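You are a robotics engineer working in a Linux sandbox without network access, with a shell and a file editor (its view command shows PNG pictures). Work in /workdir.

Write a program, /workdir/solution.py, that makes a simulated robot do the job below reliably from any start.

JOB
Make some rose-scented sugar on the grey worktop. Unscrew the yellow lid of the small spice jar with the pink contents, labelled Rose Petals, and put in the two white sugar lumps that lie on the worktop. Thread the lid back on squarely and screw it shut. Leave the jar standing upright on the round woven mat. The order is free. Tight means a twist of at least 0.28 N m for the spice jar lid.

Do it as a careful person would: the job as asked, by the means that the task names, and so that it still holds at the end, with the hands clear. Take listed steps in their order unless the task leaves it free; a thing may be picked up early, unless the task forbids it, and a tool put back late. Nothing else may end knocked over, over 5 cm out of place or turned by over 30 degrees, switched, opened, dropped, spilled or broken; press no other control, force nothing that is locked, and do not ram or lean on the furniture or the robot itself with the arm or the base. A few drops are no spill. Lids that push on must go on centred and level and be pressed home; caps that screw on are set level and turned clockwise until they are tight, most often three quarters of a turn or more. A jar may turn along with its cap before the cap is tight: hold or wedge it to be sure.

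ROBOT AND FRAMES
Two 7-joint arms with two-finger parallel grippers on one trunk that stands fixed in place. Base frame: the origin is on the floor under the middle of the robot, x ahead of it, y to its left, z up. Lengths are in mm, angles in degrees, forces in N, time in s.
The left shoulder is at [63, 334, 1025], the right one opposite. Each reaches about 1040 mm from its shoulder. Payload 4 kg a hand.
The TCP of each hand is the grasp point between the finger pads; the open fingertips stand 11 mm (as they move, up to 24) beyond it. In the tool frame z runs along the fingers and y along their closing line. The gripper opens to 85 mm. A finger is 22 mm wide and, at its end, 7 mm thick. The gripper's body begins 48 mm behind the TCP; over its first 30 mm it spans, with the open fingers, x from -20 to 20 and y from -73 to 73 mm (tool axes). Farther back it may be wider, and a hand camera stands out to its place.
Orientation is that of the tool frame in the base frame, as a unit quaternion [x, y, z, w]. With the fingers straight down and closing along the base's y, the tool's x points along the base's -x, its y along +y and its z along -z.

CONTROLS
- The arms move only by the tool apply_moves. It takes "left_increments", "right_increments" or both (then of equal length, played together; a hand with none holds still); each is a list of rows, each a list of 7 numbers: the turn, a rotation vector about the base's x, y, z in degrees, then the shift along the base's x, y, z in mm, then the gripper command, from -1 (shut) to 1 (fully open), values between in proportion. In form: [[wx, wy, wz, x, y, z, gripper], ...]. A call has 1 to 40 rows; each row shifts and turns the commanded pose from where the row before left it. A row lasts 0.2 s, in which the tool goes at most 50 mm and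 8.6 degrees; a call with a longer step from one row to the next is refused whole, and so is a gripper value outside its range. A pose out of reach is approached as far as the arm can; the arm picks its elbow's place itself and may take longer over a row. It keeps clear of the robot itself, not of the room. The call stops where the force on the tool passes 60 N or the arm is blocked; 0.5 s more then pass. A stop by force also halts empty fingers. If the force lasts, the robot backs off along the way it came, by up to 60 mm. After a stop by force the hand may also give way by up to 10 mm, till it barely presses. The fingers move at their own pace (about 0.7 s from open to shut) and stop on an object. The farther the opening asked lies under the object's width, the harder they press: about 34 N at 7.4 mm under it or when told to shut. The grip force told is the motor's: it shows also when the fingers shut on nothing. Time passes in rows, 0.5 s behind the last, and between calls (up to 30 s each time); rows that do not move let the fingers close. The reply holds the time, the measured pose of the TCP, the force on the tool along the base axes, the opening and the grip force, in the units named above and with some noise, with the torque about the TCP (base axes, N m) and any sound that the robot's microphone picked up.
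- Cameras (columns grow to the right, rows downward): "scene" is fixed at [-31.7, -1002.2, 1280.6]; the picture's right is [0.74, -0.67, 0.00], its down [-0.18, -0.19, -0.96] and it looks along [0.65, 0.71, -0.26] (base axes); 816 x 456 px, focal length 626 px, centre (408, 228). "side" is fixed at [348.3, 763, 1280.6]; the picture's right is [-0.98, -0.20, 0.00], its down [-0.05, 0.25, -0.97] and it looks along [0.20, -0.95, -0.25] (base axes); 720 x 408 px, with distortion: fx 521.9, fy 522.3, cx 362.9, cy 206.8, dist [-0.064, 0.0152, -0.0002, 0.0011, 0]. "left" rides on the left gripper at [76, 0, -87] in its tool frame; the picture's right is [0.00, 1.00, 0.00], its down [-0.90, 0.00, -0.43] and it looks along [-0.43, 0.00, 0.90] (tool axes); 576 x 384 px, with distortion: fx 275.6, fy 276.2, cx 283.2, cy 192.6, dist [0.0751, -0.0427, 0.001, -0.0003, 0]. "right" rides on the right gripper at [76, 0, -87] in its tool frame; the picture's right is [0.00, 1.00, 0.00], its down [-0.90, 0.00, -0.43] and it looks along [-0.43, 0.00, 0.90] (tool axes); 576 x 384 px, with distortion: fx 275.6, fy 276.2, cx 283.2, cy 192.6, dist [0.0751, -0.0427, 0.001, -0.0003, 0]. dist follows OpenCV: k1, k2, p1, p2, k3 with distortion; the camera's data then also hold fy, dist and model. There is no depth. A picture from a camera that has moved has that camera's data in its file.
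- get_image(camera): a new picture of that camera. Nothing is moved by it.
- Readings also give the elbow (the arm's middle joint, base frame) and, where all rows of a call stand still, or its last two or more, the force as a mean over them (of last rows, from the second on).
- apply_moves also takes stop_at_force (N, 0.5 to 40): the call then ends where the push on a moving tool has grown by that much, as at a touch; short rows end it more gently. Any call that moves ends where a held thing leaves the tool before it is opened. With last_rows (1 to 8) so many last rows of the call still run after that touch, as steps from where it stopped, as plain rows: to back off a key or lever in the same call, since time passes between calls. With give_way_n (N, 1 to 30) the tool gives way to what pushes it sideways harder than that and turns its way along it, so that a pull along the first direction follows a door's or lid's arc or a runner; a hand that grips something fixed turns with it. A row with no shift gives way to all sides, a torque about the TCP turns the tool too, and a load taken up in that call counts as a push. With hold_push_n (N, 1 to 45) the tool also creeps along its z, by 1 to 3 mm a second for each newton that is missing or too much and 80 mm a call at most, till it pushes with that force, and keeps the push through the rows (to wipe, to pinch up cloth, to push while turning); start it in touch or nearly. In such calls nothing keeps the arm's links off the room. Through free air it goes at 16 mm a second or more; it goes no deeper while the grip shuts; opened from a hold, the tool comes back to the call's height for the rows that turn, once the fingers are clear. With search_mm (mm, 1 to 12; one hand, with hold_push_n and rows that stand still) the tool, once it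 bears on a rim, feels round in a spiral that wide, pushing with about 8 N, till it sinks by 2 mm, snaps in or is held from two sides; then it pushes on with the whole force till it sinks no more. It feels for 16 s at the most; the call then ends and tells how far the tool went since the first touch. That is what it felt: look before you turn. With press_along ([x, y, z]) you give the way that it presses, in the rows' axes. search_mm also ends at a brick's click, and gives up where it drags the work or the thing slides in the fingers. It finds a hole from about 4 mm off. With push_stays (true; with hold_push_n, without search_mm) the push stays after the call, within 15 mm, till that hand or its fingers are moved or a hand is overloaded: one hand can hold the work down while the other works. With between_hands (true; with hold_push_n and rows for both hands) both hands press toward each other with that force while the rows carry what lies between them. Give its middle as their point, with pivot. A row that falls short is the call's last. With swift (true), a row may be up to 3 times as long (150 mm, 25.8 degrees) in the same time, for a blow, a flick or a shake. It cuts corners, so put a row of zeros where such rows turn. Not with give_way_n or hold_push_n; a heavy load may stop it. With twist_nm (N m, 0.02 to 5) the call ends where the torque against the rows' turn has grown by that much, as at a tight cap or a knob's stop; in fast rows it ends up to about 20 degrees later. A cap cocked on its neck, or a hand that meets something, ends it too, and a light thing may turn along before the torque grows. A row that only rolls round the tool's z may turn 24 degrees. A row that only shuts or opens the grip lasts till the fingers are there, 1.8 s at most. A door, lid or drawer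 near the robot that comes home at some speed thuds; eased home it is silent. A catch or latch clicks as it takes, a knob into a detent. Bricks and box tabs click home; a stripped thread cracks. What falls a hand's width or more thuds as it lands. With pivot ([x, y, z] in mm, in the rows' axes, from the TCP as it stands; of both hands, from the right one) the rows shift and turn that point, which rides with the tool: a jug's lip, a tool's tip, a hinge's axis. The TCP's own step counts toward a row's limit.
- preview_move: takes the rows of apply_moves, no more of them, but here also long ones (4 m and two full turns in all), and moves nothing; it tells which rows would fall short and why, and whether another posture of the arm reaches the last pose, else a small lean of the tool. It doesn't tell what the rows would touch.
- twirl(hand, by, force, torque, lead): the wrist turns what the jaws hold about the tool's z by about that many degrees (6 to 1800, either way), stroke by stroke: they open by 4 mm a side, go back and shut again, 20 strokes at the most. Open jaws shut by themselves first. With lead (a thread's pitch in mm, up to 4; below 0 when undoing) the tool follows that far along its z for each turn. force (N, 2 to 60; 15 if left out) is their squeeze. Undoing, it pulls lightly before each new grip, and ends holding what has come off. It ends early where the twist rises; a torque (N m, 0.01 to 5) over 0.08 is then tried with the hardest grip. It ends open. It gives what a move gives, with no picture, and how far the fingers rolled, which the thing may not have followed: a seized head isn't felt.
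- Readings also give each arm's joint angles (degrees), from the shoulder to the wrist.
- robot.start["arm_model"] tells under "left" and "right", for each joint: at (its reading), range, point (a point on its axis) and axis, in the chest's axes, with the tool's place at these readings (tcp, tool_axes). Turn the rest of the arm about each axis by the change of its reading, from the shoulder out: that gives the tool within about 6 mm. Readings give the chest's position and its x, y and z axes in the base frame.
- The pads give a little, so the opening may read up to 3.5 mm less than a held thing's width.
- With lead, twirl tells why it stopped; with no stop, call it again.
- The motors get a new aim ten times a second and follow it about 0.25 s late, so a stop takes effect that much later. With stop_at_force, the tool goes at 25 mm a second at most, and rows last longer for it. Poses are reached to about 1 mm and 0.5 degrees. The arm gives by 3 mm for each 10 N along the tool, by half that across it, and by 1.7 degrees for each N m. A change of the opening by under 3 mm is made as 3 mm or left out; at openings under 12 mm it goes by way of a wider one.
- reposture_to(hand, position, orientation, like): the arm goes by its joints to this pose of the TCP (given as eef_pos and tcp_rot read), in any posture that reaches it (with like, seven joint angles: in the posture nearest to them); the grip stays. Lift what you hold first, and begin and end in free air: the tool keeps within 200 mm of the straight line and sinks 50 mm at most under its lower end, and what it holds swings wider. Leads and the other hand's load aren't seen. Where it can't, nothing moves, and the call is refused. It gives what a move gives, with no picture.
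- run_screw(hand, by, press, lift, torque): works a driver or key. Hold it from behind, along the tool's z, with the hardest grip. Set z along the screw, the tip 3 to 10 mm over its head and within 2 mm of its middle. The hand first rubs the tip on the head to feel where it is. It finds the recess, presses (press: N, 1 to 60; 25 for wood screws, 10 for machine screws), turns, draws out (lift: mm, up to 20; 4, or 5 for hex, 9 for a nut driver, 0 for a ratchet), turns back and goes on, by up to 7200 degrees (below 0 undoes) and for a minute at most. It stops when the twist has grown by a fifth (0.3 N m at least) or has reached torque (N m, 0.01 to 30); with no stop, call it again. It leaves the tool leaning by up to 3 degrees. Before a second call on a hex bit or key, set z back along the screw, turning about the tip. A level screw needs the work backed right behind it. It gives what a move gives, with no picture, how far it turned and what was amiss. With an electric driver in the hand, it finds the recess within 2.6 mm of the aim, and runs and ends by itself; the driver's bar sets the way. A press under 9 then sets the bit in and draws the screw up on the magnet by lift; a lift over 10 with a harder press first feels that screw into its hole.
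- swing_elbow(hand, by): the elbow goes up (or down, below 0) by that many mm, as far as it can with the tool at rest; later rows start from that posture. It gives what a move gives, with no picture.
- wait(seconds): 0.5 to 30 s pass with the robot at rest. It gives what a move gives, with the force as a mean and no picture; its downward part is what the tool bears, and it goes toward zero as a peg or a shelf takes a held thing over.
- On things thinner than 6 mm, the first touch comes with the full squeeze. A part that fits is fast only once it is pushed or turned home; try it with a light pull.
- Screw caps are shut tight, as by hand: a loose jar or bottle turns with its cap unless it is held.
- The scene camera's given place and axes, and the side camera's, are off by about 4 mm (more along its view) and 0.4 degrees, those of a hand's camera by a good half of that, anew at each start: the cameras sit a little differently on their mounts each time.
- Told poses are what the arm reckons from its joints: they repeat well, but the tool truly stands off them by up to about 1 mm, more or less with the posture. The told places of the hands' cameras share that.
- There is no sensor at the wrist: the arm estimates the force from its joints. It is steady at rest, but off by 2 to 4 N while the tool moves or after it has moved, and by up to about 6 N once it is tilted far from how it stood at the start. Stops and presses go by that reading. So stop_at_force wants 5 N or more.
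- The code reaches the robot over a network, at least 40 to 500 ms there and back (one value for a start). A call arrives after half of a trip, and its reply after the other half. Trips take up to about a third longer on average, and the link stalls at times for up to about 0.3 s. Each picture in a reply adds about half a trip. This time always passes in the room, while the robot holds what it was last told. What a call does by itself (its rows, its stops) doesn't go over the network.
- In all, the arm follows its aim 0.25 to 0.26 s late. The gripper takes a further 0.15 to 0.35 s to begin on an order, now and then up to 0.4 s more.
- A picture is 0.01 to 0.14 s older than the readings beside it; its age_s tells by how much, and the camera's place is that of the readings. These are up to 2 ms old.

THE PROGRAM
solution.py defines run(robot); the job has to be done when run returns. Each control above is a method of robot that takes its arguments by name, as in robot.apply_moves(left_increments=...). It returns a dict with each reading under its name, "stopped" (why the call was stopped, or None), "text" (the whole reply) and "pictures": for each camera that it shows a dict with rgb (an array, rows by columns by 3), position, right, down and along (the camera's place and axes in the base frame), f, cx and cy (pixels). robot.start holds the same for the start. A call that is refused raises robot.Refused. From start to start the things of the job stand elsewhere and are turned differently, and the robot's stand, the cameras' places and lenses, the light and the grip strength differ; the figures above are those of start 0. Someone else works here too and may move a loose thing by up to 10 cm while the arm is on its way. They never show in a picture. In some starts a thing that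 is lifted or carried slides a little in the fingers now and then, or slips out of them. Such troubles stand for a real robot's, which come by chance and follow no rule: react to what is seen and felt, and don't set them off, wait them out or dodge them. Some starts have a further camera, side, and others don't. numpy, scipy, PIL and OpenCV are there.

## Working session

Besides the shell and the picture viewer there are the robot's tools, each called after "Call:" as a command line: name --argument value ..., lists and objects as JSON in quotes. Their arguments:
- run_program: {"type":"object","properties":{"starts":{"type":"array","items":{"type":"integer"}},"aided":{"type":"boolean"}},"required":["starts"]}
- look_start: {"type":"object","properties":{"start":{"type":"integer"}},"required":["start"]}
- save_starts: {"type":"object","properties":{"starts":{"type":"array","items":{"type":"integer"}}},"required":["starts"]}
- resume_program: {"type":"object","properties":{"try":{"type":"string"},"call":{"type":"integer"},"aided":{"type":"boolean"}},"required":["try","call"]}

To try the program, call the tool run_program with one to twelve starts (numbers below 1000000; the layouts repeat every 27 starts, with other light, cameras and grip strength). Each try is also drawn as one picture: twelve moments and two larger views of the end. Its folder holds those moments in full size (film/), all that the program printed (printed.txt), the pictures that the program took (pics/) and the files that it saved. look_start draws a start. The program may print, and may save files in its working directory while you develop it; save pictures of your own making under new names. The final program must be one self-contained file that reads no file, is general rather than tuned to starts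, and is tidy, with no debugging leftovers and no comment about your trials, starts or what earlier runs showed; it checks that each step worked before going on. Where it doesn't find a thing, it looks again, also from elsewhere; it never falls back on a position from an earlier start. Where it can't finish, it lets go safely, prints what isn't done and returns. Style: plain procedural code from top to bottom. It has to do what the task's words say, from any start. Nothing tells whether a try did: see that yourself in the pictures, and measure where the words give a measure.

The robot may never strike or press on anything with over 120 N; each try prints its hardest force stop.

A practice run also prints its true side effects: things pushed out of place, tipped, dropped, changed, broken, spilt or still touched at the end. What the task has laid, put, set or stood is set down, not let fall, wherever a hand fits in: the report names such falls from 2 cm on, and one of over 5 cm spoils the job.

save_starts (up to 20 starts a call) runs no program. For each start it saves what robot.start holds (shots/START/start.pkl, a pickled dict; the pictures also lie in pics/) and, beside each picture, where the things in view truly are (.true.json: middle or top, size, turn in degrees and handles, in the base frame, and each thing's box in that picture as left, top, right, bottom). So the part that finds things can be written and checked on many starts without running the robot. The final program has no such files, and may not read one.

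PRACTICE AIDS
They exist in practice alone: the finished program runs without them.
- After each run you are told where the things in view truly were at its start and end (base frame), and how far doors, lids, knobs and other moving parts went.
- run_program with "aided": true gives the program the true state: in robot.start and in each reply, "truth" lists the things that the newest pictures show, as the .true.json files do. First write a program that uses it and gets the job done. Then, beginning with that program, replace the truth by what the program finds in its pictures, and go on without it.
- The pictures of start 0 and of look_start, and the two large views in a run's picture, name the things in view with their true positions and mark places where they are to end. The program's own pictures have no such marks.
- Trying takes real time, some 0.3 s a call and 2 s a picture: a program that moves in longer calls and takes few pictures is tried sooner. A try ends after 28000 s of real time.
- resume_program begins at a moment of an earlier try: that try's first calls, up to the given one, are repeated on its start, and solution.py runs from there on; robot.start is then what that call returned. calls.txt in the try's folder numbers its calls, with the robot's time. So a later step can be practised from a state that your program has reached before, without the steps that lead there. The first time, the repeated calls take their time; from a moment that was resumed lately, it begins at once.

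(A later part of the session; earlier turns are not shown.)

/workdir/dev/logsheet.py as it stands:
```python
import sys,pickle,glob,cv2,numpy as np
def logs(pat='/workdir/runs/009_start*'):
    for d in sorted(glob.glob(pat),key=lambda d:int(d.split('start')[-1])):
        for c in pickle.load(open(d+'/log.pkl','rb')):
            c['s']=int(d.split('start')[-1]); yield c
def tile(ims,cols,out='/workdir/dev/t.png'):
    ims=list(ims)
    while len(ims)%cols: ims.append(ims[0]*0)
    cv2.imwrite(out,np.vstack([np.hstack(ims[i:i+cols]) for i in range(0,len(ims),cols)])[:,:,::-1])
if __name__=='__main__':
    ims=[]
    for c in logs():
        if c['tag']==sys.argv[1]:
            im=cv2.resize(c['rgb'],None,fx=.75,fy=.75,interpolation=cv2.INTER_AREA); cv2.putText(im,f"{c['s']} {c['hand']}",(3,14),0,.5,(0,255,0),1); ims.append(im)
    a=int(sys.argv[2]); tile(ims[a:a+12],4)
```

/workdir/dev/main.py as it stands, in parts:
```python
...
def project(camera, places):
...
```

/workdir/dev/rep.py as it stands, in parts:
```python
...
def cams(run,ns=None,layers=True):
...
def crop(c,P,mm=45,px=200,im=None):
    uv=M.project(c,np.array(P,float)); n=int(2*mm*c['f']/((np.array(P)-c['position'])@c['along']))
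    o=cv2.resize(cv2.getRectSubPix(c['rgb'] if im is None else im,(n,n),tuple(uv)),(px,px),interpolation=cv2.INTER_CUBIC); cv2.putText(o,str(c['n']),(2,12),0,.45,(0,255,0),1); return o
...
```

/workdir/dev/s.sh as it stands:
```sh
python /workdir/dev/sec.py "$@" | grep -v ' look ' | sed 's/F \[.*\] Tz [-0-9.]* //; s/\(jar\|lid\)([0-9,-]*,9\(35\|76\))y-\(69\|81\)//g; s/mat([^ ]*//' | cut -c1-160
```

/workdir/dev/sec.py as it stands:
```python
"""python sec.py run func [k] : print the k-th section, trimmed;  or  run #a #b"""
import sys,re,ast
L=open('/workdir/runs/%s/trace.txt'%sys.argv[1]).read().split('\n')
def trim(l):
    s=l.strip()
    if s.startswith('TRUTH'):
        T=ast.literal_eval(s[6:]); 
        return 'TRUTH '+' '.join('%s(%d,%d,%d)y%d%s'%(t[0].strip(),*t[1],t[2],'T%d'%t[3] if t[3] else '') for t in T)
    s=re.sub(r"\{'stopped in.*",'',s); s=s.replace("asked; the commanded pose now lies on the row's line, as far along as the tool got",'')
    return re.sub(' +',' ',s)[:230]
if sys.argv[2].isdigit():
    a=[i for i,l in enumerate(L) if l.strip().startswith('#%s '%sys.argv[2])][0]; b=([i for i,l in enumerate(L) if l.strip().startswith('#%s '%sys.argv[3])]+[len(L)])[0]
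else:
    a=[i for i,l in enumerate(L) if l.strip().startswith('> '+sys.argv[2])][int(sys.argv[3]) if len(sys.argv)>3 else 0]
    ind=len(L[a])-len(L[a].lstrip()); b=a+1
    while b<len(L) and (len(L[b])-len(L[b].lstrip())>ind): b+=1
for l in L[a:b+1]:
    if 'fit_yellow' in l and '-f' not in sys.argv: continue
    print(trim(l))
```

Call:
run_program --starts '[1092,1093,1094,1095,1096,1097,1098,1099,1100,1101,1102,1103]'

```text
start 1092: the program ran to its end; ended at 390 s after 177 calls; force stops 0; side effects: none; picture: runs/018_start1092/film.png
truly, at the start (base frame, mm): spice jar middle [798.0, -350.0, 935.0], turned 130.0 degrees; woven table mat middle [674.0, 113.0, 894.0], turned 174.0 degrees; sugar lump middle [573.0, -383.0, 897.0], turned 110.0 degrees; sugar lump middle [494.0, 6.0, 897.0], turned -20.0 degrees; dishwasher program dial middle [408.0, 90.0, 772.0], turned to 0.0 degrees (shut 0.0, open 240.0); dishwasher power button middle [417.0, 150.0, 766.0], slid to -0.0 (shut 0.0, open 2.0)
truly, at the end (base frame, mm): spice jar middle [638.0, 126.0, 943.0], turned 173.0 degrees; woven table mat middle [675.0, 114.0, 894.0], turned 174.0 degrees; sugar lump middle [635.0, 128.0, 909.0], turned 128.0 degrees; sugar lump middle [633.0, 130.0, 924.0], turned 69.0 degrees; spice jar lid middle [890.0, -501.0, 976.0], turned -81.0 degrees; spice jar lid middle [880.0, -351.0, 976.0], turned -69.0 degrees; spice jar middle [890.0, -501.0, 935.0], turned -81.0 degrees; coffee grinder speed dial middle [839.0, -740.0, 986.0], turned to 0.0 degrees (shut 0.0, open 120.0); spice jar lid middle [638.0, 126.0, 984.0], turned 84.0 degrees; spice jar middle [880.0, -351.0, 935.0], turned -69.0 degrees; coffee grinder middle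 [910.0, -740.0, 1045.0], turned -90.0 degrees
truly, parts that move: dishwasher program dial turns from 0 (shut) to 240 (open) degrees: 0 at the start, 0 to 0 on the way, 0 at the end; dishwasher power button slides from 0 (shut) to 2 (open) mm: -0 at the start, -0 to -0 on the way, -0 at the end; extractor switch turns from -8 (shut) to 8 (open) degrees: -8 at the start, -8 to -8 on the way, -8 at the end; coffee grinder speed dial turns from 0 (shut) to 120 (open) degrees: 0 at the start, 0 to 0 on the way, 0 at the end
The job is done.
t=390

start 1093: the program ran to its end; ended at 360 s after 150 calls; force stops 0; side effects: none; picture: runs/018_start1093/film.png
truly, at the start (base frame, mm): spice jar middle [1003.0, -291.0, 935.0], turned -164.0 degrees; woven table mat middle [529.0, -149.0, 894.0], turned -1.0 degrees; sugar lump middle [613.0, -401.0, 897.0], turned -120.0 degrees; sugar lump middle [537.0, 31.0, 897.0], turned 124.0 degrees; dishwasher program dial middle [408.0, 90.0, 772.0], turned to 0.0 degrees (shut 0.0, open 240.0); dishwasher power button middle [417.0, 150.0, 766.0], slid to -0.0 (shut 0.0, open 2.0)
truly, at the end (base frame, mm): spice jar middle [532.0, -144.0, 943.0], turned -149.0 degrees; woven table mat middle [533.0, -147.0, 894.0], turned -2.0 degrees; sugar lump middle [530.0, -144.0, 909.0], turned -73.0 degrees; sugar lump middle [528.0, -135.0, 924.0], turned 105.0 degrees; hanging mug middle [887.0, 509.0, 1317.0], turned -90.0 degrees; spice jar lid middle [890.0, -441.0, 976.0], turned -81.0 degrees; spice jar lid middle [532.0, -144.0, 984.0], turned 119.0 degrees; hanging mug middle [887.0, 649.0, 1317.0], turned -90.0 degrees; spice jar middle [890.0, -441.0, 935.0], turned -81.0 degrees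; spice jar lid middle [880.0, -291.0, 976.0], turned -69.0 degrees; cutlery drawer middle [628.0, -443.0, 708.0], slid to 0.0 (shut 0.0, open 368.0)
truly, parts that move: dishwasher program dial turns from 0 (shut) to 240 (open) degrees: 0 at the start, 0 to 0 on the way, 0 at the end; dishwasher power button slides from 0 (shut) to 2 (open) mm: -0 at the start, -0 to -0 on the way, -0 at the end; extractor switch turns from -8 (shut) to 8 (open) degrees: -8 at the start, -8 to -8 on the way, -8 at the end; dishwasher start button slides from 0 (shut) to 2 (open) mm: -0 at the start, -0 to -0 on the way, -0 at the end; cutlery drawer slides from 0 (shut) to 368 (open) mm: 0 at the start, 0 to 0 on the way, 0 at the end; coffee grinder speed dial turns from 0 (shut) to 120 (open) degrees: 0 at the start, 0 to 0 on the way, 0 at the end
The job is done.
t=360

start 1094: the program ran to its end; ended at 351 s after 160 calls; force stops 0; side effects: none; picture: runs/018_start1094/film.png
truly, at the start (base frame, mm): spice jar middle [749.0, -203.0, 935.0], turned 121.0 degrees; woven table mat middle [574.0, -58.0, 894.0], turned -82.0 degrees; sugar lump middle [497.0, -239.0, 897.0], turned -146.0 degrees; sugar lump middle [687.0, 263.0, 897.0], turned -179.0 degrees
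truly, at the end (base frame, mm): spice jar middle [561.0, -60.0, 943.0], turned 138.0 degrees; woven table mat middle [575.0, -59.0, 894.0], turned -82.0 degrees; sugar lump middle [556.0, -51.0, 909.0], turned -155.0 degrees; sugar lump middle [565.0, -71.0, 911.0], turned -133.0 degrees; coffee grinder speed dial middle [889.0, -690.0, 986.0], turned to 0.0 degrees (shut 0.0, open 120.0); hanging mug middle [937.0, 559.0, 1317.0], turned -90.0 degrees; spice jar lid middle [940.0, -381.0, 976.0], turned -81.0 degrees
truly, parts that move: dishwasher power button slides from 0 (shut) to 2 (open) mm: -0 at the start, -0 to -0 on the way, -0 at the end; dishwasher program dial turns from 0 (shut) to 240 (open) degrees: 0 at the start, 0 to 0 on the way, 0 at the end; dishwasher start button slides from 0 (shut) to 2 (open) mm: -0 at the start, -0 to -0 on the way, -0 at the end; coffee grinder speed dial turns from 0 (shut) to 120 (open) degrees: 0 at the start, 0 to 0 on the way, 0 at the end; extractor switch turns from -8 (shut) to 8 (open) degrees: -8 at the start, -8 to -8 on the way, -8 at the end; cutlery drawer slides from 0 (shut) to 368 (open) mm: 0 at the start, 0 to 0 on the way, 0 at the end
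The job is done.
t=351

start 1095: the program ran to its end; ended at 352 s after 151 calls; force stops 0; side effects: none; picture: runs/018_start1095/film.png
truly, at the start (base frame, mm): spice jar middle [761.0, -677.0, 935.0], turned -43.0 degrees; woven table mat middle [656.0, -118.0, 894.0], turned -63.0 degrees; sugar lump middle [441.0, -400.0, 897.0], turned 22.0 degrees; sugar lump middle [476.0, -197.0, 897.0], turned 41.0 degrees; dishwasher start button middle [417.0, -190.0, 766.0], slid to -0.0 (shut 0.0, open 2.0); dishwasher program dial middle [408.0, 90.0, 772.0], turned to 0.0 degrees (shut 0.0, open 240.0)
truly, at the end (base frame, mm): spice jar middle [623.0, -130.0, 943.0], turned 5.0 degrees; woven table mat middle [657.0, -120.0, 894.0], turned -63.0 degrees; sugar lump middle [622.0, -130.0, 924.0], turned 19.0 degrees; sugar lump middle [623.0, -129.0, 909.0], turned 15.0 degrees; spice jar lid middle [880.0, -482.0, 976.0], turned -69.0 degrees; hanging mug middle [887.0, 509.0, 1317.0], turned -90.0 degrees; spice jar middle [880.0, -482.0, 935.0], turned -69.0 degrees; spice jar lid middle [890.0, -632.0, 976.0], turned -81.0 degrees; coffee grinder speed dial middle [839.0, -740.0, 986.0], turned to 0.0 degrees (shut 0.0, open 120.0); hanging mug middle [887.0, 649.0, 1317.0], turned -90.0 degrees; spice jar lid middle [623.0, -130.0, 984.0], turned -90.0 degrees; spice jar middle [890.0, -632.0, 935.0], turned -81.0 degrees; cutlery drawer middle [628.0, -443.0, 708.0], slid to 0.0 (shut 0.0, open 368.0); coffee grinder middle [910.0, -740.0, 1045.0], turned -90.0 degrees
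truly, parts that move: dishwasher start button slides from 0 (shut) to 2 (open) mm: -0 at the start, -0 to -0 on the way, -0 at the end; dishwasher program dial turns from 0 (shut) to 240 (open) degrees: 0 at the start, 0 to 0 on the way, 0 at the end; extractor switch turns from -8 (shut) to 8 (open) degrees: -8 at the start, -8 to -8 on the way, -8 at the end; dishwasher power button slides from 0 (shut) to 2 (open) mm: -0 at the start, -0 to -0 on the way, -0 at the end; coffee grinder speed dial turns from 0 (shut) to 120 (open) degrees: 0 at the start, 0 to 0 on the way, 0 at the end; air fryer temperature dial turns from 0 (shut) to 270 (open) degrees: 0 at the start, 0 to 0 on the way, 0 at the end; air fryer basket slides from 0 (shut) to 195 (open) mm: 0 at the start, 0 to 0 on the way, 0 at the end; cutlery drawer slides from 0 (shut) to 368 (open) mm: 0 at the start, 0 to 0 on the way, 0 at the end
The job is done.
t=352

start 1096: the program ran to its end; ended at 307 s after 147 calls; force stops 0; side effects: none; picture: runs/018_start1096/film.png
truly, at the start (base frame, mm): spice jar middle [767.0, -533.0, 935.0], turned -113.0 degrees; woven table mat middle [692.0, -190.0, 894.0], turned 80.0 degrees; sugar lump middle [699.0, -544.0, 897.0], turned 119.0 degrees; sugar lump middle [654.0, 157.0, 897.0], turned 65.0 degrees; dishwasher program dial middle [458.0, 90.0, 772.0], turned to 0.0 degrees (shut 0.0, open 240.0); dishwasher power button middle [467.0, 150.0, 766.0], slid to -0.0 (shut 0.0, open 2.0)
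truly, at the end (base frame, mm): spice jar middle [660.0, -199.0, 943.0], turned -85.0 degrees; woven table mat middle [695.0, -191.0, 894.0], turned 80.0 degrees; sugar lump middle [659.0, -199.0, 924.0], turned -167.0 degrees; sugar lump middle [659.0, -199.0, 909.0], turned 11.0 degrees; spice jar lid middle [660.0, -199.0, 984.0], turned -176.0 degrees; coffee grinder speed dial middle [889.0, -740.0, 986.0], turned to 0.0 degrees (shut 0.0, open 120.0)
truly, parts that move: dishwasher program dial turns from 0 (shut) to 240 (open) degrees: 0 at the start, 0 to 0 on the way, 0 at the end; dishwasher power button slides from 0 (shut) to 2 (open) mm: -0 at the start, -0 to -0 on the way, -0 at the end; dishwasher start button slides from 0 (shut) to 2 (open) mm: -0 at the start, -0 to -0 on the way, -0 at the end; coffee grinder speed dial turns from 0 (shut) to 120 (open) degrees: 0 at the start, 0 to 0 on the way, 0 at the end; cutlery drawer slides from 0 (shut) to 368 (open) mm: 0 at the start, 0 to 0 on the way, 0 at the end; extractor switch turns from -8 (shut) to 8 (open) degrees: -8 at the start, -8 to -8 on the way, -8 at the end; air fryer temperature dial turns from 0 (shut) to 270 (open) degrees: 0 at the start, 0 to 0 on the way, 0 at the end
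The job is done.
t=307

start 1097: the program ran to its end; ended at 346 s after 152 calls; force stops 0; side effects: none; picture: runs/018_start1097/film.png
truly, at the start (base frame, mm): spice jar middle [771.0, -734.0, 935.0], turned 0.0 degrees; woven table mat middle [531.0, -108.0, 894.0], turned 121.0 degrees; sugar lump middle [570.0, -408.0, 897.0], turned 165.0 degrees; sugar lump middle [485.0, 136.0, 897.0], turned 13.0 degrees; dishwasher program dial middle [408.0, 90.0, 772.0], turned to 0.0 degrees (shut 0.0, open 240.0); dishwasher start button middle [417.0, -190.0, 766.0], slid to -0.0 (shut 0.0, open 2.0)
truly, at the end (base frame, mm): spice jar middle [533.0, -105.0, 943.0], turned 63.0 degrees; woven table mat middle [533.0, -109.0, 894.0], turned 121.0 degrees; sugar lump middle [533.0, -105.0, 909.0], turned -150.0 degrees; sugar lump middle [533.0, -105.0, 924.0], turned 27.0 degrees; spice jar lid middle [798.0, -430.0, 976.0], turned -69.0 degrees; spice jar lid middle [808.0, -580.0, 976.0], turned -81.0 degrees; spice jar middle [798.0, -430.0, 935.0], turned -69.0 degrees; spice jar middle [808.0, -580.0, 935.0], turned -81.0 degrees; hanging mug middle [887.0, 509.0, 1317.0], turned -90.0 degrees; coffee grinder speed dial middle [839.0, -740.0, 986.0], turned to 0.0 degrees (shut 0.0, open 120.0); spice jar lid middle [533.0, -105.0, 984.0], turned -37.0 degrees; cutlery drawer middle [628.0, -443.0, 708.0], slid to 0.0 (shut 0.0, open 368.0); coffee grinder middle [910.0, -740.0, 1045.0], turned -90.0 degrees
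truly, parts that move: dishwasher program dial turns from 0 (shut) to 240 (open) degrees: 0 at the start, 0 to 0 on the way, 0 at the end; dishwasher start button slides from 0 (shut) to 2 (open) mm: -0 at the start, -0 to -0 on the way, -0 at the end; extractor switch turns from -8 (shut) to 8 (open) degrees: -8 at the start, -8 to -8 on the way, -8 at the end; coffee grinder speed dial turns from 0 (shut) to 120 (open) degrees: 0 at the start, 0 to 0 on the way, 0 at the end; air fryer temperature dial turns from 0 (shut) to 270 (open) degrees: 0 at the start, 0 to 0 on the way, 0 at the end; air fryer basket slides from 0 (shut) to 195 (open) mm: 0 at the start, 0 to 0 on the way, 0 at the end; air fryer timer dial turns from 0 (shut) to 270 (open) degrees: 0 at the start, 0 to 0 on the way, 0 at the end; cutlery drawer slides from 0 (shut) to 368 (open) mm: 0 at the start, 0 to 0 on the way, 0 at the end
The job is done.
t=346

start 1098: the program ran to its end; ended at 366 s after 175 calls; force stops 0; side effects: none; picture: runs/018_start1098/film.png
truly, at the start (base frame, mm): spice jar middle [704.0, -437.0, 935.0], turned -132.0 degrees; woven table mat middle [711.0, 28.0, 894.0], turned 0.0 degrees; sugar lump middle [721.0, -177.0, 897.0], turned -91.0 degrees; sugar lump middle [502.0, 143.0, 897.0], turned 165.0 degrees; spice jar lid middle [704.0, -437.0, 976.0], turned -132.0 degrees; dishwasher program dial middle [408.0, 90.0, 772.0], turned to 0.0 degrees (shut 0.0, open 240.0); dishwasher power button middle [417.0, 150.0, 766.0], slid to -0.0 (shut 0.0, open 2.0); dishwasher start button middle [417.0, -190.0, 766.0], slid to -0.0 (shut 0.0, open 2.0)
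truly, at the end (base frame, mm): spice jar middle [710.0, 29.0, 943.0], turned -92.0 degrees; woven table mat middle [711.0, 28.0, 894.0], turned 0.0 degrees; sugar lump middle [720.0, 34.0, 909.0], turned -59.0 degrees; sugar lump middle [706.0, 20.0, 910.0], turned 99.0 degrees; hanging mug middle [887.0, 509.0, 1317.0], turned -90.0 degrees; coffee grinder speed dial middle [839.0, -740.0, 986.0], turned to 0.0 degrees (shut 0.0, open 120.0); hanging mug middle [887.0, 649.0, 1317.0], turned -90.0 degrees; spice jar lid middle [927.0, -430.0, 976.0], turned -69.0 degrees; spice jar lid middle [937.0, -580.0, 976.0], turned -81.0 degrees; cutlery drawer middle [628.0, -443.0, 708.0], slid to 0.0 (shut 0.0, open 368.0); spice jar middle [927.0, -430.0, 935.0], turned -69.0 degrees; coffee grinder middle [910.0, -740.0, 1045.0], turned -90.0 degrees
truly, parts that move: dishwasher program dial turns from 0 (shut) to 240 (open) degrees: 0 at the start, 0 to 0 on the way, 0 at the end; dishwasher power button slides from 0 (shut) to 2 (open) mm: -0 at the start, -0 to -0 on the way, -0 at the end; dishwasher start button slides from 0 (shut) to 2 (open) mm: -0 at the start, -0 to -0 on the way, -0 at the end; coffee grinder speed dial turns from 0 (shut) to 120 (open) degrees: 0 at the start, 0 to 0 on the way, 0 at the end; cutlery drawer slides from 0 (shut) to 368 (open) mm: 0 at the start, 0 to 0 on the way, 0 at the end
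The job is done.
t=366

start 1099: the program ran to its end; ended at 327 s after 150 calls; force stops 0; side effects: none; picture: runs/018_start1099/film.png
truly, at the start (base frame, mm): spice jar middle [750.0, -411.0, 935.0], turned 4.0 degrees; woven table mat middle [616.0, -148.0, 894.0], turned 24.0 degrees; sugar lump middle [441.0, -209.0, 897.0], turned 29.0 degrees; sugar lump middle [591.0, 289.0, 897.0], turned 102.0 degrees; dishwasher program dial middle [408.0, 40.0, 772.0], turned to 0.0 degrees (shut 0.0, open 240.0); dishwasher power button middle [417.0, 100.0, 766.0], slid to -0.0 (shut 0.0, open 2.0)
truly, at the end (base frame, mm): spice jar middle [601.0, -151.0, 943.0], turned 33.0 degrees; woven table mat middle [616.0, -149.0, 894.0], turned 24.0 degrees; sugar lump middle [596.0, -157.0, 924.0], turned 15.0 degrees; sugar lump middle [600.0, -151.0, 909.0], turned 54.0 degrees; spice jar lid middle [890.0, -480.0, 976.0], turned -81.0 degrees; hanging mug middle [887.0, 459.0, 1317.0], turned -90.0 degrees; spice jar lid middle [601.0, -151.0, 984.0], turned -62.0 degrees; hanging mug middle [887.0, 599.0, 1317.0], turned -90.0 degrees; spice jar middle [890.0, -480.0, 935.0], turned -81.0 degrees; spice jar lid middle [880.0, -330.0, 976.0], turned -69.0 degrees; spice jar middle [880.0, -330.0, 935.0], turned -69.0 degrees; coffee grinder speed dial middle [839.0, -790.0, 986.0], turned to 0.0 degrees (shut 0.0, open 120.0); cutlery drawer middle [628.0, -493.0, 708.0], slid to 0.0 (shut 0.0, open 368.0)
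truly, parts that move: dishwasher program dial turns from 0 (shut) to 240 (open) degrees: 0 at the start, 0 to 0 on the way, 0 at the end; dishwasher power button slides from 0 (shut) to 2 (open) mm: -0 at the start, -0 to -0 on the way, -0 at the end; extractor switch turns from -8 (shut) to 8 (open) degrees: -8 at the start, -8 to -8 on the way, -8 at the end; dishwasher start button slides from 0 (shut) to 2 (open) mm: -0 at the start, -0 to -0 on the way, -0 at the end; cutlery drawer slides from 0 (shut) to 368 (open) mm: 0 at the start, 0 to 0 on the way, 0 at the end; coffee grinder speed dial turns from 0 (shut) to 120 (open) degrees: 0 at the start, 0 to 0 on the way, 0 at the end
The job is done.
t=327

start 1100: the program ran to its end; ended at 390 s after 173 calls; force stops 0; side effects: none; picture: runs/018_start1100/film.png
truly, at the start (base frame, mm): spice jar middle [676.0, -617.0, 935.0], turned 57.0 degrees; woven table mat middle [674.0, -78.0, 894.0], turned -91.0 degrees; sugar lump middle [605.0, -473.0, 897.0], turned 24.0 degrees; sugar lump middle [536.0, 159.0, 897.0], turned -165.0 degrees
truly, at the end (base frame, mm): spice jar middle [677.0, -75.0, 943.0], turned 98.0 degrees; woven table mat middle [676.0, -78.0, 894.0], turned -91.0 degrees; sugar lump middle [678.0, -72.0, 909.0], turned 15.0 degrees; sugar lump middle [682.0, -69.0, 924.0], turned -167.0 degrees; spice jar lid middle [855.0, -430.0, 976.0], turned -69.0 degrees; spice jar lid middle [865.0, -580.0, 976.0], turned -81.0 degrees; spice jar middle [855.0, -430.0, 935.0], turned -69.0 degrees; spice jar middle [865.0, -580.0, 935.0], turned -81.0 degrees; hanging mug middle [937.0, 509.0, 1317.0], turned -90.0 degrees; coffee grinder speed dial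 middle [889.0, -740.0, 986.0], turned to 0.0 degrees (shut 0.0, open 120.0)
truly, parts that move: dishwasher program dial turns from 0 (shut) to 240 (open) degrees: 0 at the start, 0 to 0 on the way, 0 at the end; dishwasher power button slides from 0 (shut) to 2 (open) mm: -0 at the start, -0 to -0 on the way, -0 at the end; dishwasher start button slides from 0 (shut) to 2 (open) mm: -0 at the start, -0 to -0 on the way, -0 at the end; coffee grinder speed dial turns from 0 (shut) to 120 (open) degrees: 0 at the start, 0 to 0 on the way, 0 at the end; air fryer temperature dial turns from 0 (shut) to 270 (open) degrees: 0 at the start, 0 to 0 on the way, 0 at the end; cutlery drawer slides from 0 (shut) to 368 (open) mm: 0 at the start, 0 to 0 on the way, 0 at the end; air fryer basket slides from 0 (shut) to 195 (open) mm: 0 at the start, 0 to 0 on the way, 0 at the end
The job is done.
t=390

start 1101: the program ran to its end; ended at 321 s after 151 calls; force stops 0; side effects: none; picture: runs/018_start1101/film.png
truly, at the start (base frame, mm): spice jar middle [886.0, -340.0, 935.0], turned -29.0 degrees; woven table mat middle [640.0, -11.0, 894.0], turned -56.0 degrees; sugar lump middle [731.0, -212.0, 897.0], turned -57.0 degrees; sugar lump middle [789.0, 312.0, 897.0], turned -110.0 degrees; dishwasher program dial middle [508.0, 190.0, 772.0], turned to 0.0 degrees (shut 0.0, open 240.0); dishwasher start button middle [517.0, -90.0, 766.0], slid to -0.0 (shut 0.0, open 2.0)
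truly, at the end (base frame, mm): spice jar middle [599.0, -25.0, 943.0], turned 1.0 degrees; woven table mat middle [641.0, -11.0, 894.0], turned -56.0 degrees; sugar lump middle [589.0, -29.0, 909.0], turned -63.0 degrees; sugar lump middle [609.0, -23.0, 910.0], turned -67.0 degrees; coffee grinder speed dial middle [939.0, -640.0, 986.0], turned to 0.0 degrees (shut 0.0, open 120.0)
truly, parts that move: dishwasher program dial turns from 0 (shut) to 240 (open) degrees: 0 at the start, 0 to 0 on the way, 0 at the end; dishwasher start button slides from 0 (shut) to 2 (open) mm: -0 at the start, -0 to -0 on the way, -0 at the end; dishwasher power button slides from 0 (shut) to 2 (open) mm: -0 at the start, -0 to -0 on the way, -0 at the end; extractor switch turns from -8 (shut) to 8 (open) degrees: -8 at the start, -8 to -8 on the way, -8 at the end; coffee grinder speed dial turns from 0 (shut) to 120 (open) degrees: 0 at the start, 0 to 0 on the way, 0 at the end; cutlery drawer slides from 0 (shut) to 368 (open) mm: 0 at the start, 0 to 0 on the way, 0 at the end
The job is done.
t=321

start 1102: the program ran to its end; ended at 317 s after 148 calls; force stops 0; side effects: none; picture: runs/018_start1102/film.png
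truly, at the start (base frame, mm): spice jar middle [956.0, -413.0, 935.0], turned -5.0 degrees; woven table mat middle [690.0, -221.0, 894.0], turned -90.0 degrees; sugar lump middle [531.0, -437.0, 897.0], turned -92.0 degrees; sugar lump middle [750.0, -7.0, 897.0], turned 67.0 degrees; dishwasher program dial middle [408.0, 90.0, 772.0], turned to 0.0 degrees (shut 0.0, open 240.0); dishwasher power button middle [417.0, 150.0, 766.0], slid to -0.0 (shut 0.0, open 2.0); dishwasher start button middle [417.0, -190.0, 766.0], slid to -0.0 (shut 0.0, open 2.0)
truly, at the end (base frame, mm): spice jar middle [657.0, -232.0, 943.0], turned 8.0 degrees; woven table mat middle [691.0, -222.0, 894.0], turned -90.0 degrees; sugar lump middle [656.0, -233.0, 909.0], turned -88.0 degrees; sugar lump middle [657.0, -241.0, 924.0], turned 17.0 degrees; spice jar lid middle [657.0, -232.0, 984.0], turned -81.0 degrees; spice jar lid middle [880.0, -471.0, 976.0], turned -69.0 degrees; spice jar middle [880.0, -471.0, 935.0], turned -69.0 degrees; spice jar lid middle [890.0, -621.0, 976.0], turned -81.0 degrees; coffee grinder speed dial middle [839.0, -740.0, 986.0], turned to 0.0 degrees (shut 0.0, open 120.0); hanging mug middle [887.0, 649.0, 1317.0], turned -90.0 degrees; spice jar middle [890.0, -621.0, 935.0], turned -81.0 degrees; cutlery drawer middle [628.0, -443.0, 708.0], slid to 0.0 (shut 0.0, open 368.0); coffee grinder middle [910.0, -740.0, 1045.0], turned -90.0 degrees
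truly, parts that move: dishwasher program dial turns from 0 (shut) to 240 (open) degrees: 0 at the start, 0 to 0 on the way, 0 at the end; dishwasher power button slides from 0 (shut) to 2 (open) mm: -0 at the start, -0 to -0 on the way, -0 at the end; dishwasher start button slides from 0 (shut) to 2 (open) mm: -0 at the start, -0 to -0 on the way, -0 at the end; extractor switch turns from -8 (shut) to 8 (open) degrees: -8 at the start, -8 to -8 on the way, -8 at the end; coffee grinder speed dial turns from 0 (shut) to 120 (open) degrees: 0 at the start, 0 to 0 on the way, 0 at the end; cutlery drawer slides from 0 (shut) to 368 (open) mm: 0 at the start, 0 to 0 on the way, 0 at the end
The job is done.
t=317

start 1103: the program ran to its end; ended at 351 s after 170 calls; force stops 0; side effects: none; picture: runs/018_start1103/film.png
truly, at the start (base frame, mm): spice jar middle [958.0, -261.0, 935.0], turned 116.0 degrees; woven table mat middle [644.0, 117.0, 894.0], turned 151.0 degrees; sugar lump middle [759.0, -142.0, 897.0], turned 153.0 degrees; sugar lump middle [455.0, -130.0, 897.0], turned 102.0 degrees; dishwasher program dial middle [408.0, 90.0, 772.0], turned to 0.0 degrees (shut 0.0, open 240.0); dishwasher start button middle [417.0, -190.0, 766.0], slid to -0.0 (shut 0.0, open 2.0); dishwasher power button middle [417.0, 150.0, 766.0], slid to -0.0 (shut 0.0, open 2.0)
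truly, at the end (base frame, mm): spice jar middle [608.0, 129.0, 943.0], turned 145.0 degrees; woven table mat middle [644.0, 118.0, 894.0], turned 151.0 degrees; sugar lump middle [607.0, 131.0, 909.0], turned -153.0 degrees; sugar lump middle [614.0, 122.0, 924.0], turned 133.0 degrees; spice jar lid middle [890.0, -449.0, 976.0], turned -81.0 degrees; spice jar lid middle [608.0, 129.0, 984.0], turned 55.0 degrees; coffee grinder speed dial middle [839.0, -740.0, 986.0], turned to 0.0 degrees (shut 0.0, open 120.0); spice jar middle [890.0, -449.0, 935.0], turned -81.0 degrees; spice jar lid middle [880.0, -299.0, 976.0], turned -69.0 degrees; cutlery drawer middle [628.0, -443.0, 708.0], slid to 0.0 (shut 0.0, open 368.0); coffee grinder middle [910.0, -740.0, 1045.0], turned -90.0 degrees
truly, parts that move: dishwasher program dial turns from 0 (shut) to 240 (open) degrees: 0 at the start, 0 to 0 on the way, 0 at the end; dishwasher start button slides from 0 (shut) to 2 (open) mm: -0 at the start, -0 to -0 on the way, -0 at the end; dishwasher power button slides from 0 (shut) to 2 (open) mm: -0 at the start, -0 to -0 on the way, -0 at the end; extractor switch turns from -8 (shut) to 8 (open) degrees: -8 at the start, -8 to -8 on the way, -8 at the end; coffee grinder speed dial turns from 0 (shut) to 120 (open) degrees: 0 at the start, 0 to 0 on the way, 0 at the end; cutlery drawer slides from 0 (shut) to 368 (open) mm: 0 at the start, 0 to 0 on the way, 0 at the end
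Not done: put both lumps in.
t=351
```

```bash
cd /workdir/dev
python ev.py 018 | cut -c5-330 | sed 's/holdL gripR unscrewR layR/OPEN/; s/holdR gripL unscrewL layL/OPEN/'; sh s.sh 018_start1103 drop_lump 0 | head -24;  sh s.sh 018_start1103 drop_lump 1 | head -24
```

```text
start1092 survey carryR [#19 ow 2 (right hand)': 'the held thing left] F carryR [#29 w 10 (right hand)': 'the held thing left] !S F carryR OPEN pick dropR pick dropL survey readyL holdR gripL seatL screwL survey | The job is done. t=390 
start1093 survey carryR OPEN pick dropR pick dropR survey readyR holdL gripR seatR !S screwR survey | The job is done. t=360 
start1094 survey carryR OPEN pick dropR pick dropL survey readyR holdL gripR seatR screwR survey | The job is done. t=351 
start1095 survey carryR OPEN pick dropR pick dropR survey readyR holdL gripR seatR !S [#125 t sank and bears again, or is held from ] screwR survey | The job is done. t=352 
start1096 survey carryR OPEN pick dropR pick dropR survey readyR holdL gripR seatR !S [#121 t sank and bears again, or is held from ] screwR survey | The job is done. t=307 
start1097 survey carryR OPEN pick dropR [#68 'thud'] pick dropR survey readyR holdL gripR seatR !S screwR survey | The job is done. t=346 
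start1098 survey carryR OPEN pick dropR pick dropL survey readyR holdL gripR seatR !S screwR survey carryR survey | The job is done. t=366 
start1099 survey carryR OPEN pick dropL pick dropR survey readyR holdL gripR seatR !S [#124 t sank and bears again, or is held from ] screwR survey | The job is done. t=327 
start1100 survey carryR OPEN pick dropR pick dropR survey readyR holdL gripR seatR !S [#124 t sank and bears again, or is held from ] screwR survey carryR survey | The job is done. t=390 
start1101 survey carryR OPEN pick dropR [#67 'thud'] pick dropL survey readyR holdL gripR seatR !S [#125 t sank and bears again, or is held from ] screwR survey | The job is done. t=321 
start1102 survey carryR OPEN pick dropR pick dropR survey readyR holdL gripR seatR screwR survey | The job is done. t=317 
start1103 survey carryR OPEN pick dropR [#69 'thud'] pick dropL [#84 row 5 (left hand)': 'the held thing left] F survey readyL holdR gripL seatL !S screwL survey | Not done: put both lumps in. t=351 
> drop_lump (right, 15.00) t=156
#63 apply r 157.9 [ 740.7 -143.4 1039.5] y-23.8 t15.1 w16.8/43 q [ 23 53 17 26 -4 90 -39]
#64 apply r 160.9 [ 594.3 116.8 1062.5] y39.6 t14.8 w16.8/43 q [40 47 2 34 -2 84 0]
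< find_yellow (cam65, open jar, [609.8 129.3 898. ]) = [609.6 130.5 898. ]
#66 apply r 162.6 [ 605.7 127. 1032.2] y40.0 t14.9 w16.8/42 q [40 49 2 35 -2 81 1]
#67 apply r 163.6 [ 605.8 127. 1026.3] y40.0 t14.9 w16.8/43 q [40 49 2 36 -2 80 1]
#68 apply r 164.8 [ 605.8 126.8 1016.2] y39.9 t15.1 w16.8/42 q [40 49 2 39 -2 77 1]
#69 apply r 166.2 [ 605.9 126.8 1015.5] y39.9 t15.1 w28.4/0 q [40 49 2 39 -2 77 1] {'heard': 'thud'}
#70 apply r 167.1 [ 602.6 123.5 1040.3] y39.9 t15.1 w28.4/0 q [40 48 2 36 -2 81 1]
#71 apply r 168.6 [ 594.8 117.3 1062.6] y40.0 t15.1 w85.2/0 q [40 47 2 35 -1 84 1]
< mouth_is_clear (right, [ 594.4 116.4 1062.8 39.9 15. 0. ]) = True
< drop_lump = True
> drop_lump (left, 0.00) t=184
#81 apply l 186.4 [ 453.9 -131.1 1040. ] y-78.1 t0.2 w16.0/43 q [ 42 46 -23 42 16 95 21]
#82 apply l 189.4 [ 596.3 135.8 1063.3] y-20.0 t-0.3 w16.0/43 q [ 14 39 -13 49 8 93 -4]
< find_yellow (cam83, open jar, [609.6 130.5 898. ]) = [609.2 129.4 898. ]
#84 apply l 190.7 [ 608.4 129.2 1033.1] y-19.7 t0.1 w0.0/32 q [ 15 40 -13 51 8 89 -5] STOP row 5 (left hand): the held thing left the tool; the commanded pose i
#85 apply l 191.8 [ 609.6 129.7 1026.1] y-20.3 t0.1 w0.0/32 q [ 15 41 -13 52 8 88 -4]
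#86 apply l 192.7 [ 608.6 128.3 1027.3] y-19.7 t-0.3 w0.0/32 q [ 15 41 -13 51 8 89 -5]
#87 apply l 194.0 [ 609.8 130.4 1014. ] y-20.2 t0.4 w0.0/32 q [ 14 41 -13 54 8 86 -4]
#88 apply l 195.6 [ 609.8 130.4 1013.9] y-20.2 t0.4 w28.1/0 q [ 14 41 -13 54 8 86 -4]
#89 apply l 196.5 [ 608.8 130.7 1040.5] y-20.2 t0.4 w28.1/0 q [ 14 40 -13 50 8 90 -4]
< drop_lump = False
```

```bash
cd /workdir/dev; cat > moved.py <<'EOF'
import sys,glob,re; from util import *
for run in sys.argv[1:]:
  for d in sorted(glob.glob('/workdir/runs/%s_start*'%run)):
    s=int(d.split('start')[-1]); 
    try: T=open(d+'/trace.txt').read()
    except: continue
    out=[]
    num=lambda x:np.array([float(v) for v in x.split()])
    for m in re.finditer(r'< find_yellow \(cam(\d+), ([a-z ]+), \[([^\]]*)\]\) = (None|\[[^\]]*\])',T):
        if m[4]=='None': out.append('%s#%s None'%(m[2],m[1])); continue
        e=np.linalg.norm((num(m[3])-num(m[4][1:-1]))[:2])
        if e>10: out.append('%s#%s %.0f'%(m[2],m[1],e))
    for m in re.finditer(r'< find_lumps \(cam(\d+), \[([^\]]*)\], (180|58)\) = (.*)',T):
        ps=[num(x) for x in re.findall(r'\[([^\]]*)\]',m[4])]
        e=min([np.linalg.norm((num(m[2])-p)[:2]) for p in ps],default=999)
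        if e>8: out.append('lump#%s %.0f'%(m[1],e))
    if out: print(run,s,out)
EOF
python moved.py 011 012 017 018; sh s.sh 017_start1090 seat_lid 0 | head -12; sh s.sh 018_start1092 bring_jar 0 | sed -n 8,50p
```

```text
011 54 ['lump#74 999', 'lump#80 999', 'lump#86 999']
011 58 ['lump#101 999']
011 62 ['lid#108 None', 'lid#114 None']
011 63 ['open jar#66 None', 'open jar#82 None']
011 70 ['lump#101 999']
011 77 ['lid#124 None', 'lid#130 None', 'lid#136 None', 'lid#142 None', 'lid#148 None', 'lid#154 None', 'lump#102 999']
012 83 ['shut jar#24 60']
012 86 ['shut jar#159 None']
012 91 ['lump#61 999', 'lump#67 999']
017 1085 ['open jar#64 91']
018 1092 ['shut jar#33 66', 'lump#98 999']
> seat_lid (left) t=239
#117 apply l 241.1 [ 445.6 548. 1043.8] y29.7 t0.2 w41.7/37 q [-20 19 13 84 -4 77 4]
#118 apply l 243.5 [ 553.5 448.4 1043.8] y13.4 t-0.1 w41.7/37 q [-10 28 7 70 -3 82 3]
< find_yellow (cam119, open jar, [574.6 454.3 898. ]) = [574.2 454.9 898. ]
< seat_lid = False
#14 apply r 34.1 [ 773.4 -349. 1039.5] y-1.4 t24.1 w64.5/0 q [ -7 41 -11 53 9 62 -4]
< find_yellow (cam15, shut jar, [ 796.1 -349.9 890. ]) = [ 797.6 -350.4 890. ]
< home_in = [ 797.6 -350.4 890. ]
#16 apply r 37.6 [ 791.7 -350.8 990.5] y-1.6 t24.0 w64.5/0 q [ -6 45 -10 54 9 57 -5]
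#17 apply r 38.7 [ 791.4 -349.8 991.6] y-1.8 t23.5 w64.5/0 q [ -6 45 -10 54 9 58 -5]
#18 apply r 40.9 [ 791.4 -349.9 991.8] y-1.8 t23.7 w41.6/34 q [ -6 45 -10 54 9 58 -5]
> carry_jar (right, [ 797.6 -350.4 890. ], [638. 124. 898.], f) t=41
< low_way ([ 797.6 -350.4 890. ], [638. 124. 898.]) = ([638. 124. 898.])
#19 apply r 42.3 [ 791.6 -350.3 1016. ] y-1.4 t23.7 w20.8/2 q [ -6 45 -10 50 9 62 -4] STOP row 2 (right hand): the held thing left the tool; the commanded pose 
< carry_jar = False
#20 apply r 44.1 [ 791.6 -350.2 1016.1] y-1.4 t23.7 w64.5/0 q [ -6 45 -10 50 9 62 -4]
#21 apply r 45.2 [ 786.1 -350.2 1040.4] y-1.4 t23.8 w64.5/0 q [ -6 44 -10 48 8 65 -4]
> home_in (right, shut jar, <lambda>) t=45
#22 apply r 47.1 [ 714.7 -348.7 1113.2] y-1.4 t36.0 w85.3/0 q [ -9 23 -12 76 8 45 -5]
< find_yellow (cam23, shut jar, [ 797.6 -350.4 890. ]) = [ 797.5 -350.1 890. ]
< home_in = [ 797.5 -350.1 890. ]
> home_in (right, shut jar, <lambda>, 64) t=47
#24 apply r 49.5 [ 775.5 -349.1 1038.3] y-1.8 t24.0 w64.5/0 q [ -6 42 -10 52 8 62 -4]
< find_yellow (cam25, shut jar, [ 797.5 -350.1 890. ]) = [ 798.8 -350.3 890. ]
< home_in = [ 798.8 -350.3 890. ]
#26 apply r 52.9 [ 792.7 -349.9 991.1] y-1.8 t24.0 w64.5/0 q [-6 45 -9 54 8 57 -4]
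#27 apply r 55.1 [ 792.6 -350. 991.6] y-1.4 t24.0 w41.6/33 q [ -6 45 -10 54 8 57 -4]
> carry_jar (right, [ 798.8 -350.3 890. ], [638. 124. 898.], f) t=55
< low_way ([ 798.8 -350.3 890. ], [638. 124. 898.]) = ([638. 124. 898.])
#28 apply r 56.4 [ 792.5 -350.4 1016.9] y-1.8 t24.4 w41.6/34 q [-5 44 -9 51 8 61 -4]
#29 apply r 59.0 [ 717.3 -128. 1020.8] y17.3 t24.1 w6.8/2 q [ 11 38 -13 64 11 56 -6] STOP row 10 (right hand): the held thing left the tool; the commanded pose 
!SHORT right [ 633.2 120.2 1024.7 38.1 24.1 0. ] rest [-84.1 248.2 3.9] [ 0.4 0.2 21.1]
< carry_jar = False
#30 apply r 61.0 [ 717.3 -128.3 1020.8] y17.2 t24.1 w64.5/0 q [ 11 38 -13 64 11 56 -6]
#31 apply r 62.1 [ 712. -129.4 1040.9] y17.2 t24.1 w64.5/0 q [ 11 36 -13 62 11 58 -6]
> home_in (right, shut jar, <lambda>) t=62
#32 apply r 64.0 [ 644.9 -151. 1113.8] y17.2 t36.1 w85.3/0 q [ 6 18 -15 84 9 43 -6]
< find_yellow (cam33, shut jar, [ 723.2 -126.3 890. ]) = [ 743.9 -189.2 890. ]
#34 apply r 66.2 [ 663.5 -205.4 1112.7] y11.5 t36.0 w85.3/0 q [ 2 18 -13 84 7 43 -5]
< find_yellow (cam35, shut jar, [ 743.9 -189.2 890. ]) = [ 743.8 -189.9 890. ]
< home_in = [ 743.8 -189.9 890. ]
> home_in (right, shut jar, <lambda>, 64) t=66
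#36 apply r 68.4 [ 722.1 -194.4 1039. ] y11.7 t23.4 w64.5/0 q [ 6 36 -11 63 8 58 -5]
< find_yellow (cam37, shut jar, [ 743.8 -189.9 890. ]) = [ 745.1 -190.3 890. ]
< home_in = [ 745.1 -190.3 890. ]
#38 apply r 71.9 [ 739.1 -191.4 991.2] y11.7 t23.5 w64.5/0 q [ 6 40 -10 65 9 53 -5]
#39 apply r 74.2 [ 739.1 -191.7 991.6] y11.2 t23.6 w41.6/34 q [ 6 40 -10 65 9 53 -6]
> carry_jar (right, [ 745.1 -190.3 890. ], [638. 124. 898.], f) t=74
```

```bash
cd /workdir/dev; sh s.sh 017_start1085 drop_lump 0 | head -16; sh s.sh 017_start1085 shut_jar 0 | grep -v '^#' | cut -c1-130 | head -40; grep -n "cam119" ../runs/017_start1090/trace.txt | cut -c1-150; grep -n "cam98\|^ *SCENE" ../runs/018_start1092/trace.txt | cut -c1-260
```

```text
> drop_lump (right, 0.00) t=153
#62 apply r 155.2 [ 470.6 126.3 1039.2] y60.0 t0.3 w16.0/45 q [ 44 46 -13 39 9 95 8]
#63 apply r 157.9 [ 577.1 -97.6 1056.1] y24.6 t-0.1 w16.0/46 q [22 37 -5 52 4 91 -2]
< find_yellow (cam64, open jar, [590.4 -90.8 890. ]) = [ 630.9 -172.8 890. ]
#65 apply r 160.1 [ 616.6 -176.8 1055.5] y15.5 t-0.2 w16.0/45 q [14 39 -3 49 2 92 -1]
< find_yellow (cam66, open jar, [ 630.9 -172.8 890. ]) = [ 631.7 -173.2 890. ]
#67 apply r 162.1 [ 631.2 -173.4 1024.8] y15.1 t0.3 w16.0/45 q [14 41 -3 50 2 88 -1]
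#68 apply r 163.2 [ 632. -173.1 1018.6] y15.5 t-0.2 w16.0/45 q [14 42 -3 50 2 88 -1]
#69 apply r 164.6 [ 631.9 -173.2 1005.9] y15.5 t-0.2 w16.0/45 q [14 42 -3 52 2 86 -1]
#70 apply r 166.1 [ 631.8 -173.2 1006.1] y15.1 t-0.2 w27.6/0 q [14 42 -3 52 2 86 -1] {'heard': 'thud'}
#71 apply r 167.7 [ 631.8 -173.2 1040.3] y15.1 t-0.2 w27.6/0 q [14 42 -3 46 2 92 -1]
#72 apply r 169.3 [ 616. -177.1 1055.3] y15.4 t0.2 w85.2/0 q [14 39 -3 50 2 92 -1]
< mouth_is_clear (right, [ 616.4 -176.8 1055.5 15.4 0. 0. ]) = True
< drop_lump = True
> shut_jar () t=210
> ready_lid (right) t=210
< plan_lid_grip (right, [ 606.4 -240. 890. ]) = [ 606.4 -240. 920.5 69.4 0. 0. ]
> home_in (right, lid, <lambda>) t=210
< find_yellow (cam103, lid, [ 606.4 -240. 890. ]) = [ 606. -240. 890.]
< home_in = [ 606. -240. 890.]
< plan_lid_grip (right, [ 606. -240. 890.]) = [ 606. -240. 920.5 84.4 0. 0. ]
> lay_lid_aside (right, 0.00) t=227
< spare_spot (right, ()) = [ 670. -336. 890.]
< plan_lid_grip (right, [ 670. -336.2 890. ]) = [ 670. -336.2 920.5 -0.6 0. 0. ]
> home_in (right, lid, <lambda>) t=240
< find_yellow (cam116, lid, [ 670. -336.2 890. ]) = [ 670.7 -336.4 890. ]
< home_in = [ 670.7 -336.4 890. ]
> hold_jar (left) t=241
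> home_in (left, open jar, <lambda>) t=241
< find_yellow (cam120, open jar, [ 631.4 -173.7 890. ]) = [ 631. -172.9 890. ]
< home_in = [ 631. -172.9 890. ]
> grip_lid (right, lid) t=260
> home_in (right, lid, <lambda>) t=260
< find_yellow (cam126, lid, [ 670.7 -336.4 890. ]) = [ 670.3 -336.5 890. ]
< home_in = [ 670.3 -336.5 890. ]
> home_in (right, lid, <lambda>, 60) t=262
< find_yellow (cam128, lid, [ 670.3 -336.5 890. ]) = [ 671.1 -336.6 890. ]
< home_in = [ 671.1 -336.6 890. ]
> seat_lid (right) t=270
< find_yellow (cam133, open jar, [ 631. -172.9 890. ]) = [ 631.7 -173.1 890. ]
!SHORT right [ 631.7 -173.1 993. 15.3 0. 0. ] rest [-0.1 -0.1 -4.3] [0.2 0.1 0.2]
< seat_lid = True
> screw_tight (right) t=280
< twist_between (right) = -0.13
< twist_between (right) = 0.40
< screw_tight = True
> leave_on_mat () t=332
244:      < fit_yellow (cam119, open jar, [574.6 454.3 898. ], (5, 5, 0)) = ([574.2 454.9 898. ], 0.99)
245:      < fit_yellow (cam119, open jar, [574.6 454.3 898. ], (5, 5, 0)) = ([574.2 454.9 898. ], 0.99)
246:    < find_yellow (cam119, open jar, [574.6 454.3 898. ]) = [574.2 454.9 898. ]
247:    < fit_yellow (cam119, lid, [ 553.5  448.4 1018.8], (6, 6, 0)) = ([ 558.   449.5 1018.8], 0.56)
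25:SCENE {'mat': '[670. 112. 890.]', 'jar': '[ 796.5 -349.4  890. ]', 'jar kind': 'shut jar', 'lid fell': 'False', 'not lumps': '()', 'missed grips': '()', 'lumps': '([ 573.1 -381.3  890. ], [492.8   6.5 890. ])'}
211:    < find_lumps (cam98, [492.8   5.2 890. ], 58) = ()
265:  SCENE {'mat': '[670. 112. 890.]', 'jar': '[634.6 125.  898. ]', 'jar kind': 'open jar', 'lid fell': 'False', 'not lumps': '()', 'missed grips': '([492.8   5.2 920.5 -24.    0.    0. ])', 'lumps': '()', 'lid': '[594.  267.1 890. ]'}
376:  SCENE {'mat': '[670. 112. 890.]', 'jar': '[635.7 124.9 898. ]', 'jar kind': 'shut jar', 'lid fell': 'False', 'not lumps': '()', 'missed grips': '([492.8   5.2 920.5 -24.    0.    0. ])', 'lumps': '()', 'lid': '[595.3 266.6 890. ]'}
```

```bash
cd /workdir/dev; cat rep.py | head -40; grep -h "fit_yellow (cam[0-9]*, lid, .*(6, 6, 0)" ../runs/01[78]_*/trace.txt | python -c "
import sys,re,numpy as np
for l in sys.stdin:
    a,b=[np.array(x.split(),float) for x in re.findall(r'\[([^\]]*)\]',l)]; print(np.round((b-a)[:2],1),l.split()[-1],end=' | ')"
```

```text
import pickle,glob,cv2,numpy as np,sys
import main as M
from logsheet import tile
np.set_printoptions(suppress=True,precision=2,linewidth=200)
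def cams(run,ns=None,layers=True):
    d='/workdir/runs/'+run; out={}; fs=iter(sorted(f for f in glob.glob(d+'/pics/*.png') if '/000_' not in f))
    for c in pickle.load(open(d+'/cams.pkl','rb')):
        if 'scene' in c: M.SCENE.update(c['scene']); continue
        f=next(fs)
        if ns is None or c['n'] in ns:
            c['rgb']=cv2.imread(f)[:,:,::-1].copy()
            if layers: c.update(M.colour_layers(c['rgb']))
            out[c['n']]=c
    return out
def crop(c,P,mm=45,px=200,im=None):
    uv=M.project(c,np.array(P,float)); n=int(2*mm*c['f']/((np.array(P)-c['position'])@c['along']))
    o=cv2.resize(cv2.getRectSubPix(c['rgb'] if im is None else im,(n,n),tuple(uv)),(px,px),interpolation=cv2.INTER_CUBIC); cv2.putText(o,str(c['n']),(2,12),0,.45,(0,255,0),1); return o
if __name__=='__main__':
    C=cams(sys.argv[1],[int(x) for x in sys.argv[2:]] or None,False); n=len(C); cols=min(n,3) if n<=6 else 4 if n<=12 else 6; sc=min(1,3/cols); ims=[]
    for c in C.values():
        im=cv2.resize(c['rgb'],None,fx=sc,fy=sc,interpolation=cv2.INTER_AREA); cv2.putText(im,f"{c['n']} {c['hand']}",(3,14),0,.5,(0,255,0),1); ims.append(im)
    tile(ims,cols)
[-0.1  0.5] 0.88) | [ 0.6 -1. ] 0.79) | [0.1 1.1] 0.65) | [-0.5 -0.2] 0.88) | [-0.1  0.5] 0.85) | [1.2 1. ] 0.65) | [0.6 0.7] 0.69) | [0.6 0.6] 0.60) | [ 0.1 -0.6] 0.88) | [ 0.2 -0.6] 0.83) | [4.5 1.1] 0.56) | [ 0.  -0.1] 0.85) | [1.6 1.1] 0.69) | [ 0.1 -0.7] 0.77) | [0.  0.6] 0.83) | [-0.5  0.4] 0.85) | [0.7 0.8] 0.65) | [1.2 1.5] 0.54) | [-0.2  0.5] 0.83) | [0.  0.4] 0.88) | [0.5 0.8] 0.75) | [0.9 1.4] 0.60) | [0.6 1.4] 0.67) | [0.  0.1] 0.81) | [ 0.9 -0.7] 0.54) | 
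```

```bash
cd /workdir/dev; cat > /tmp/v.py <<'EOF'
import sys; sys.path.insert(0,'/workdir/dev')
from rep import *; import re
ims=[]
for run in ['017_start1090','018_start1096']:
    T=open('/workdir/runs/%s/trace.txt'%run).read()
    for n in re.findall(r'fit_yellow \(cam(\d+), lid, .*\(6, 6, 0\)',T):
        c=cams(run,[int(n)])[int(n)]; P=c['tcp']-10*M.UP
        im=c['rgb'].copy()
        for uv in M.project(c,P+21*M.AROUND): cv2.circle(im,tuple(np.round(uv).astype(int)),0,(255,0,0),-1)
        ims.append(crop(c,P,40,330,im))
tile(ims,3)
EOF
python /tmp/v.py
```

```text
(no output)
```

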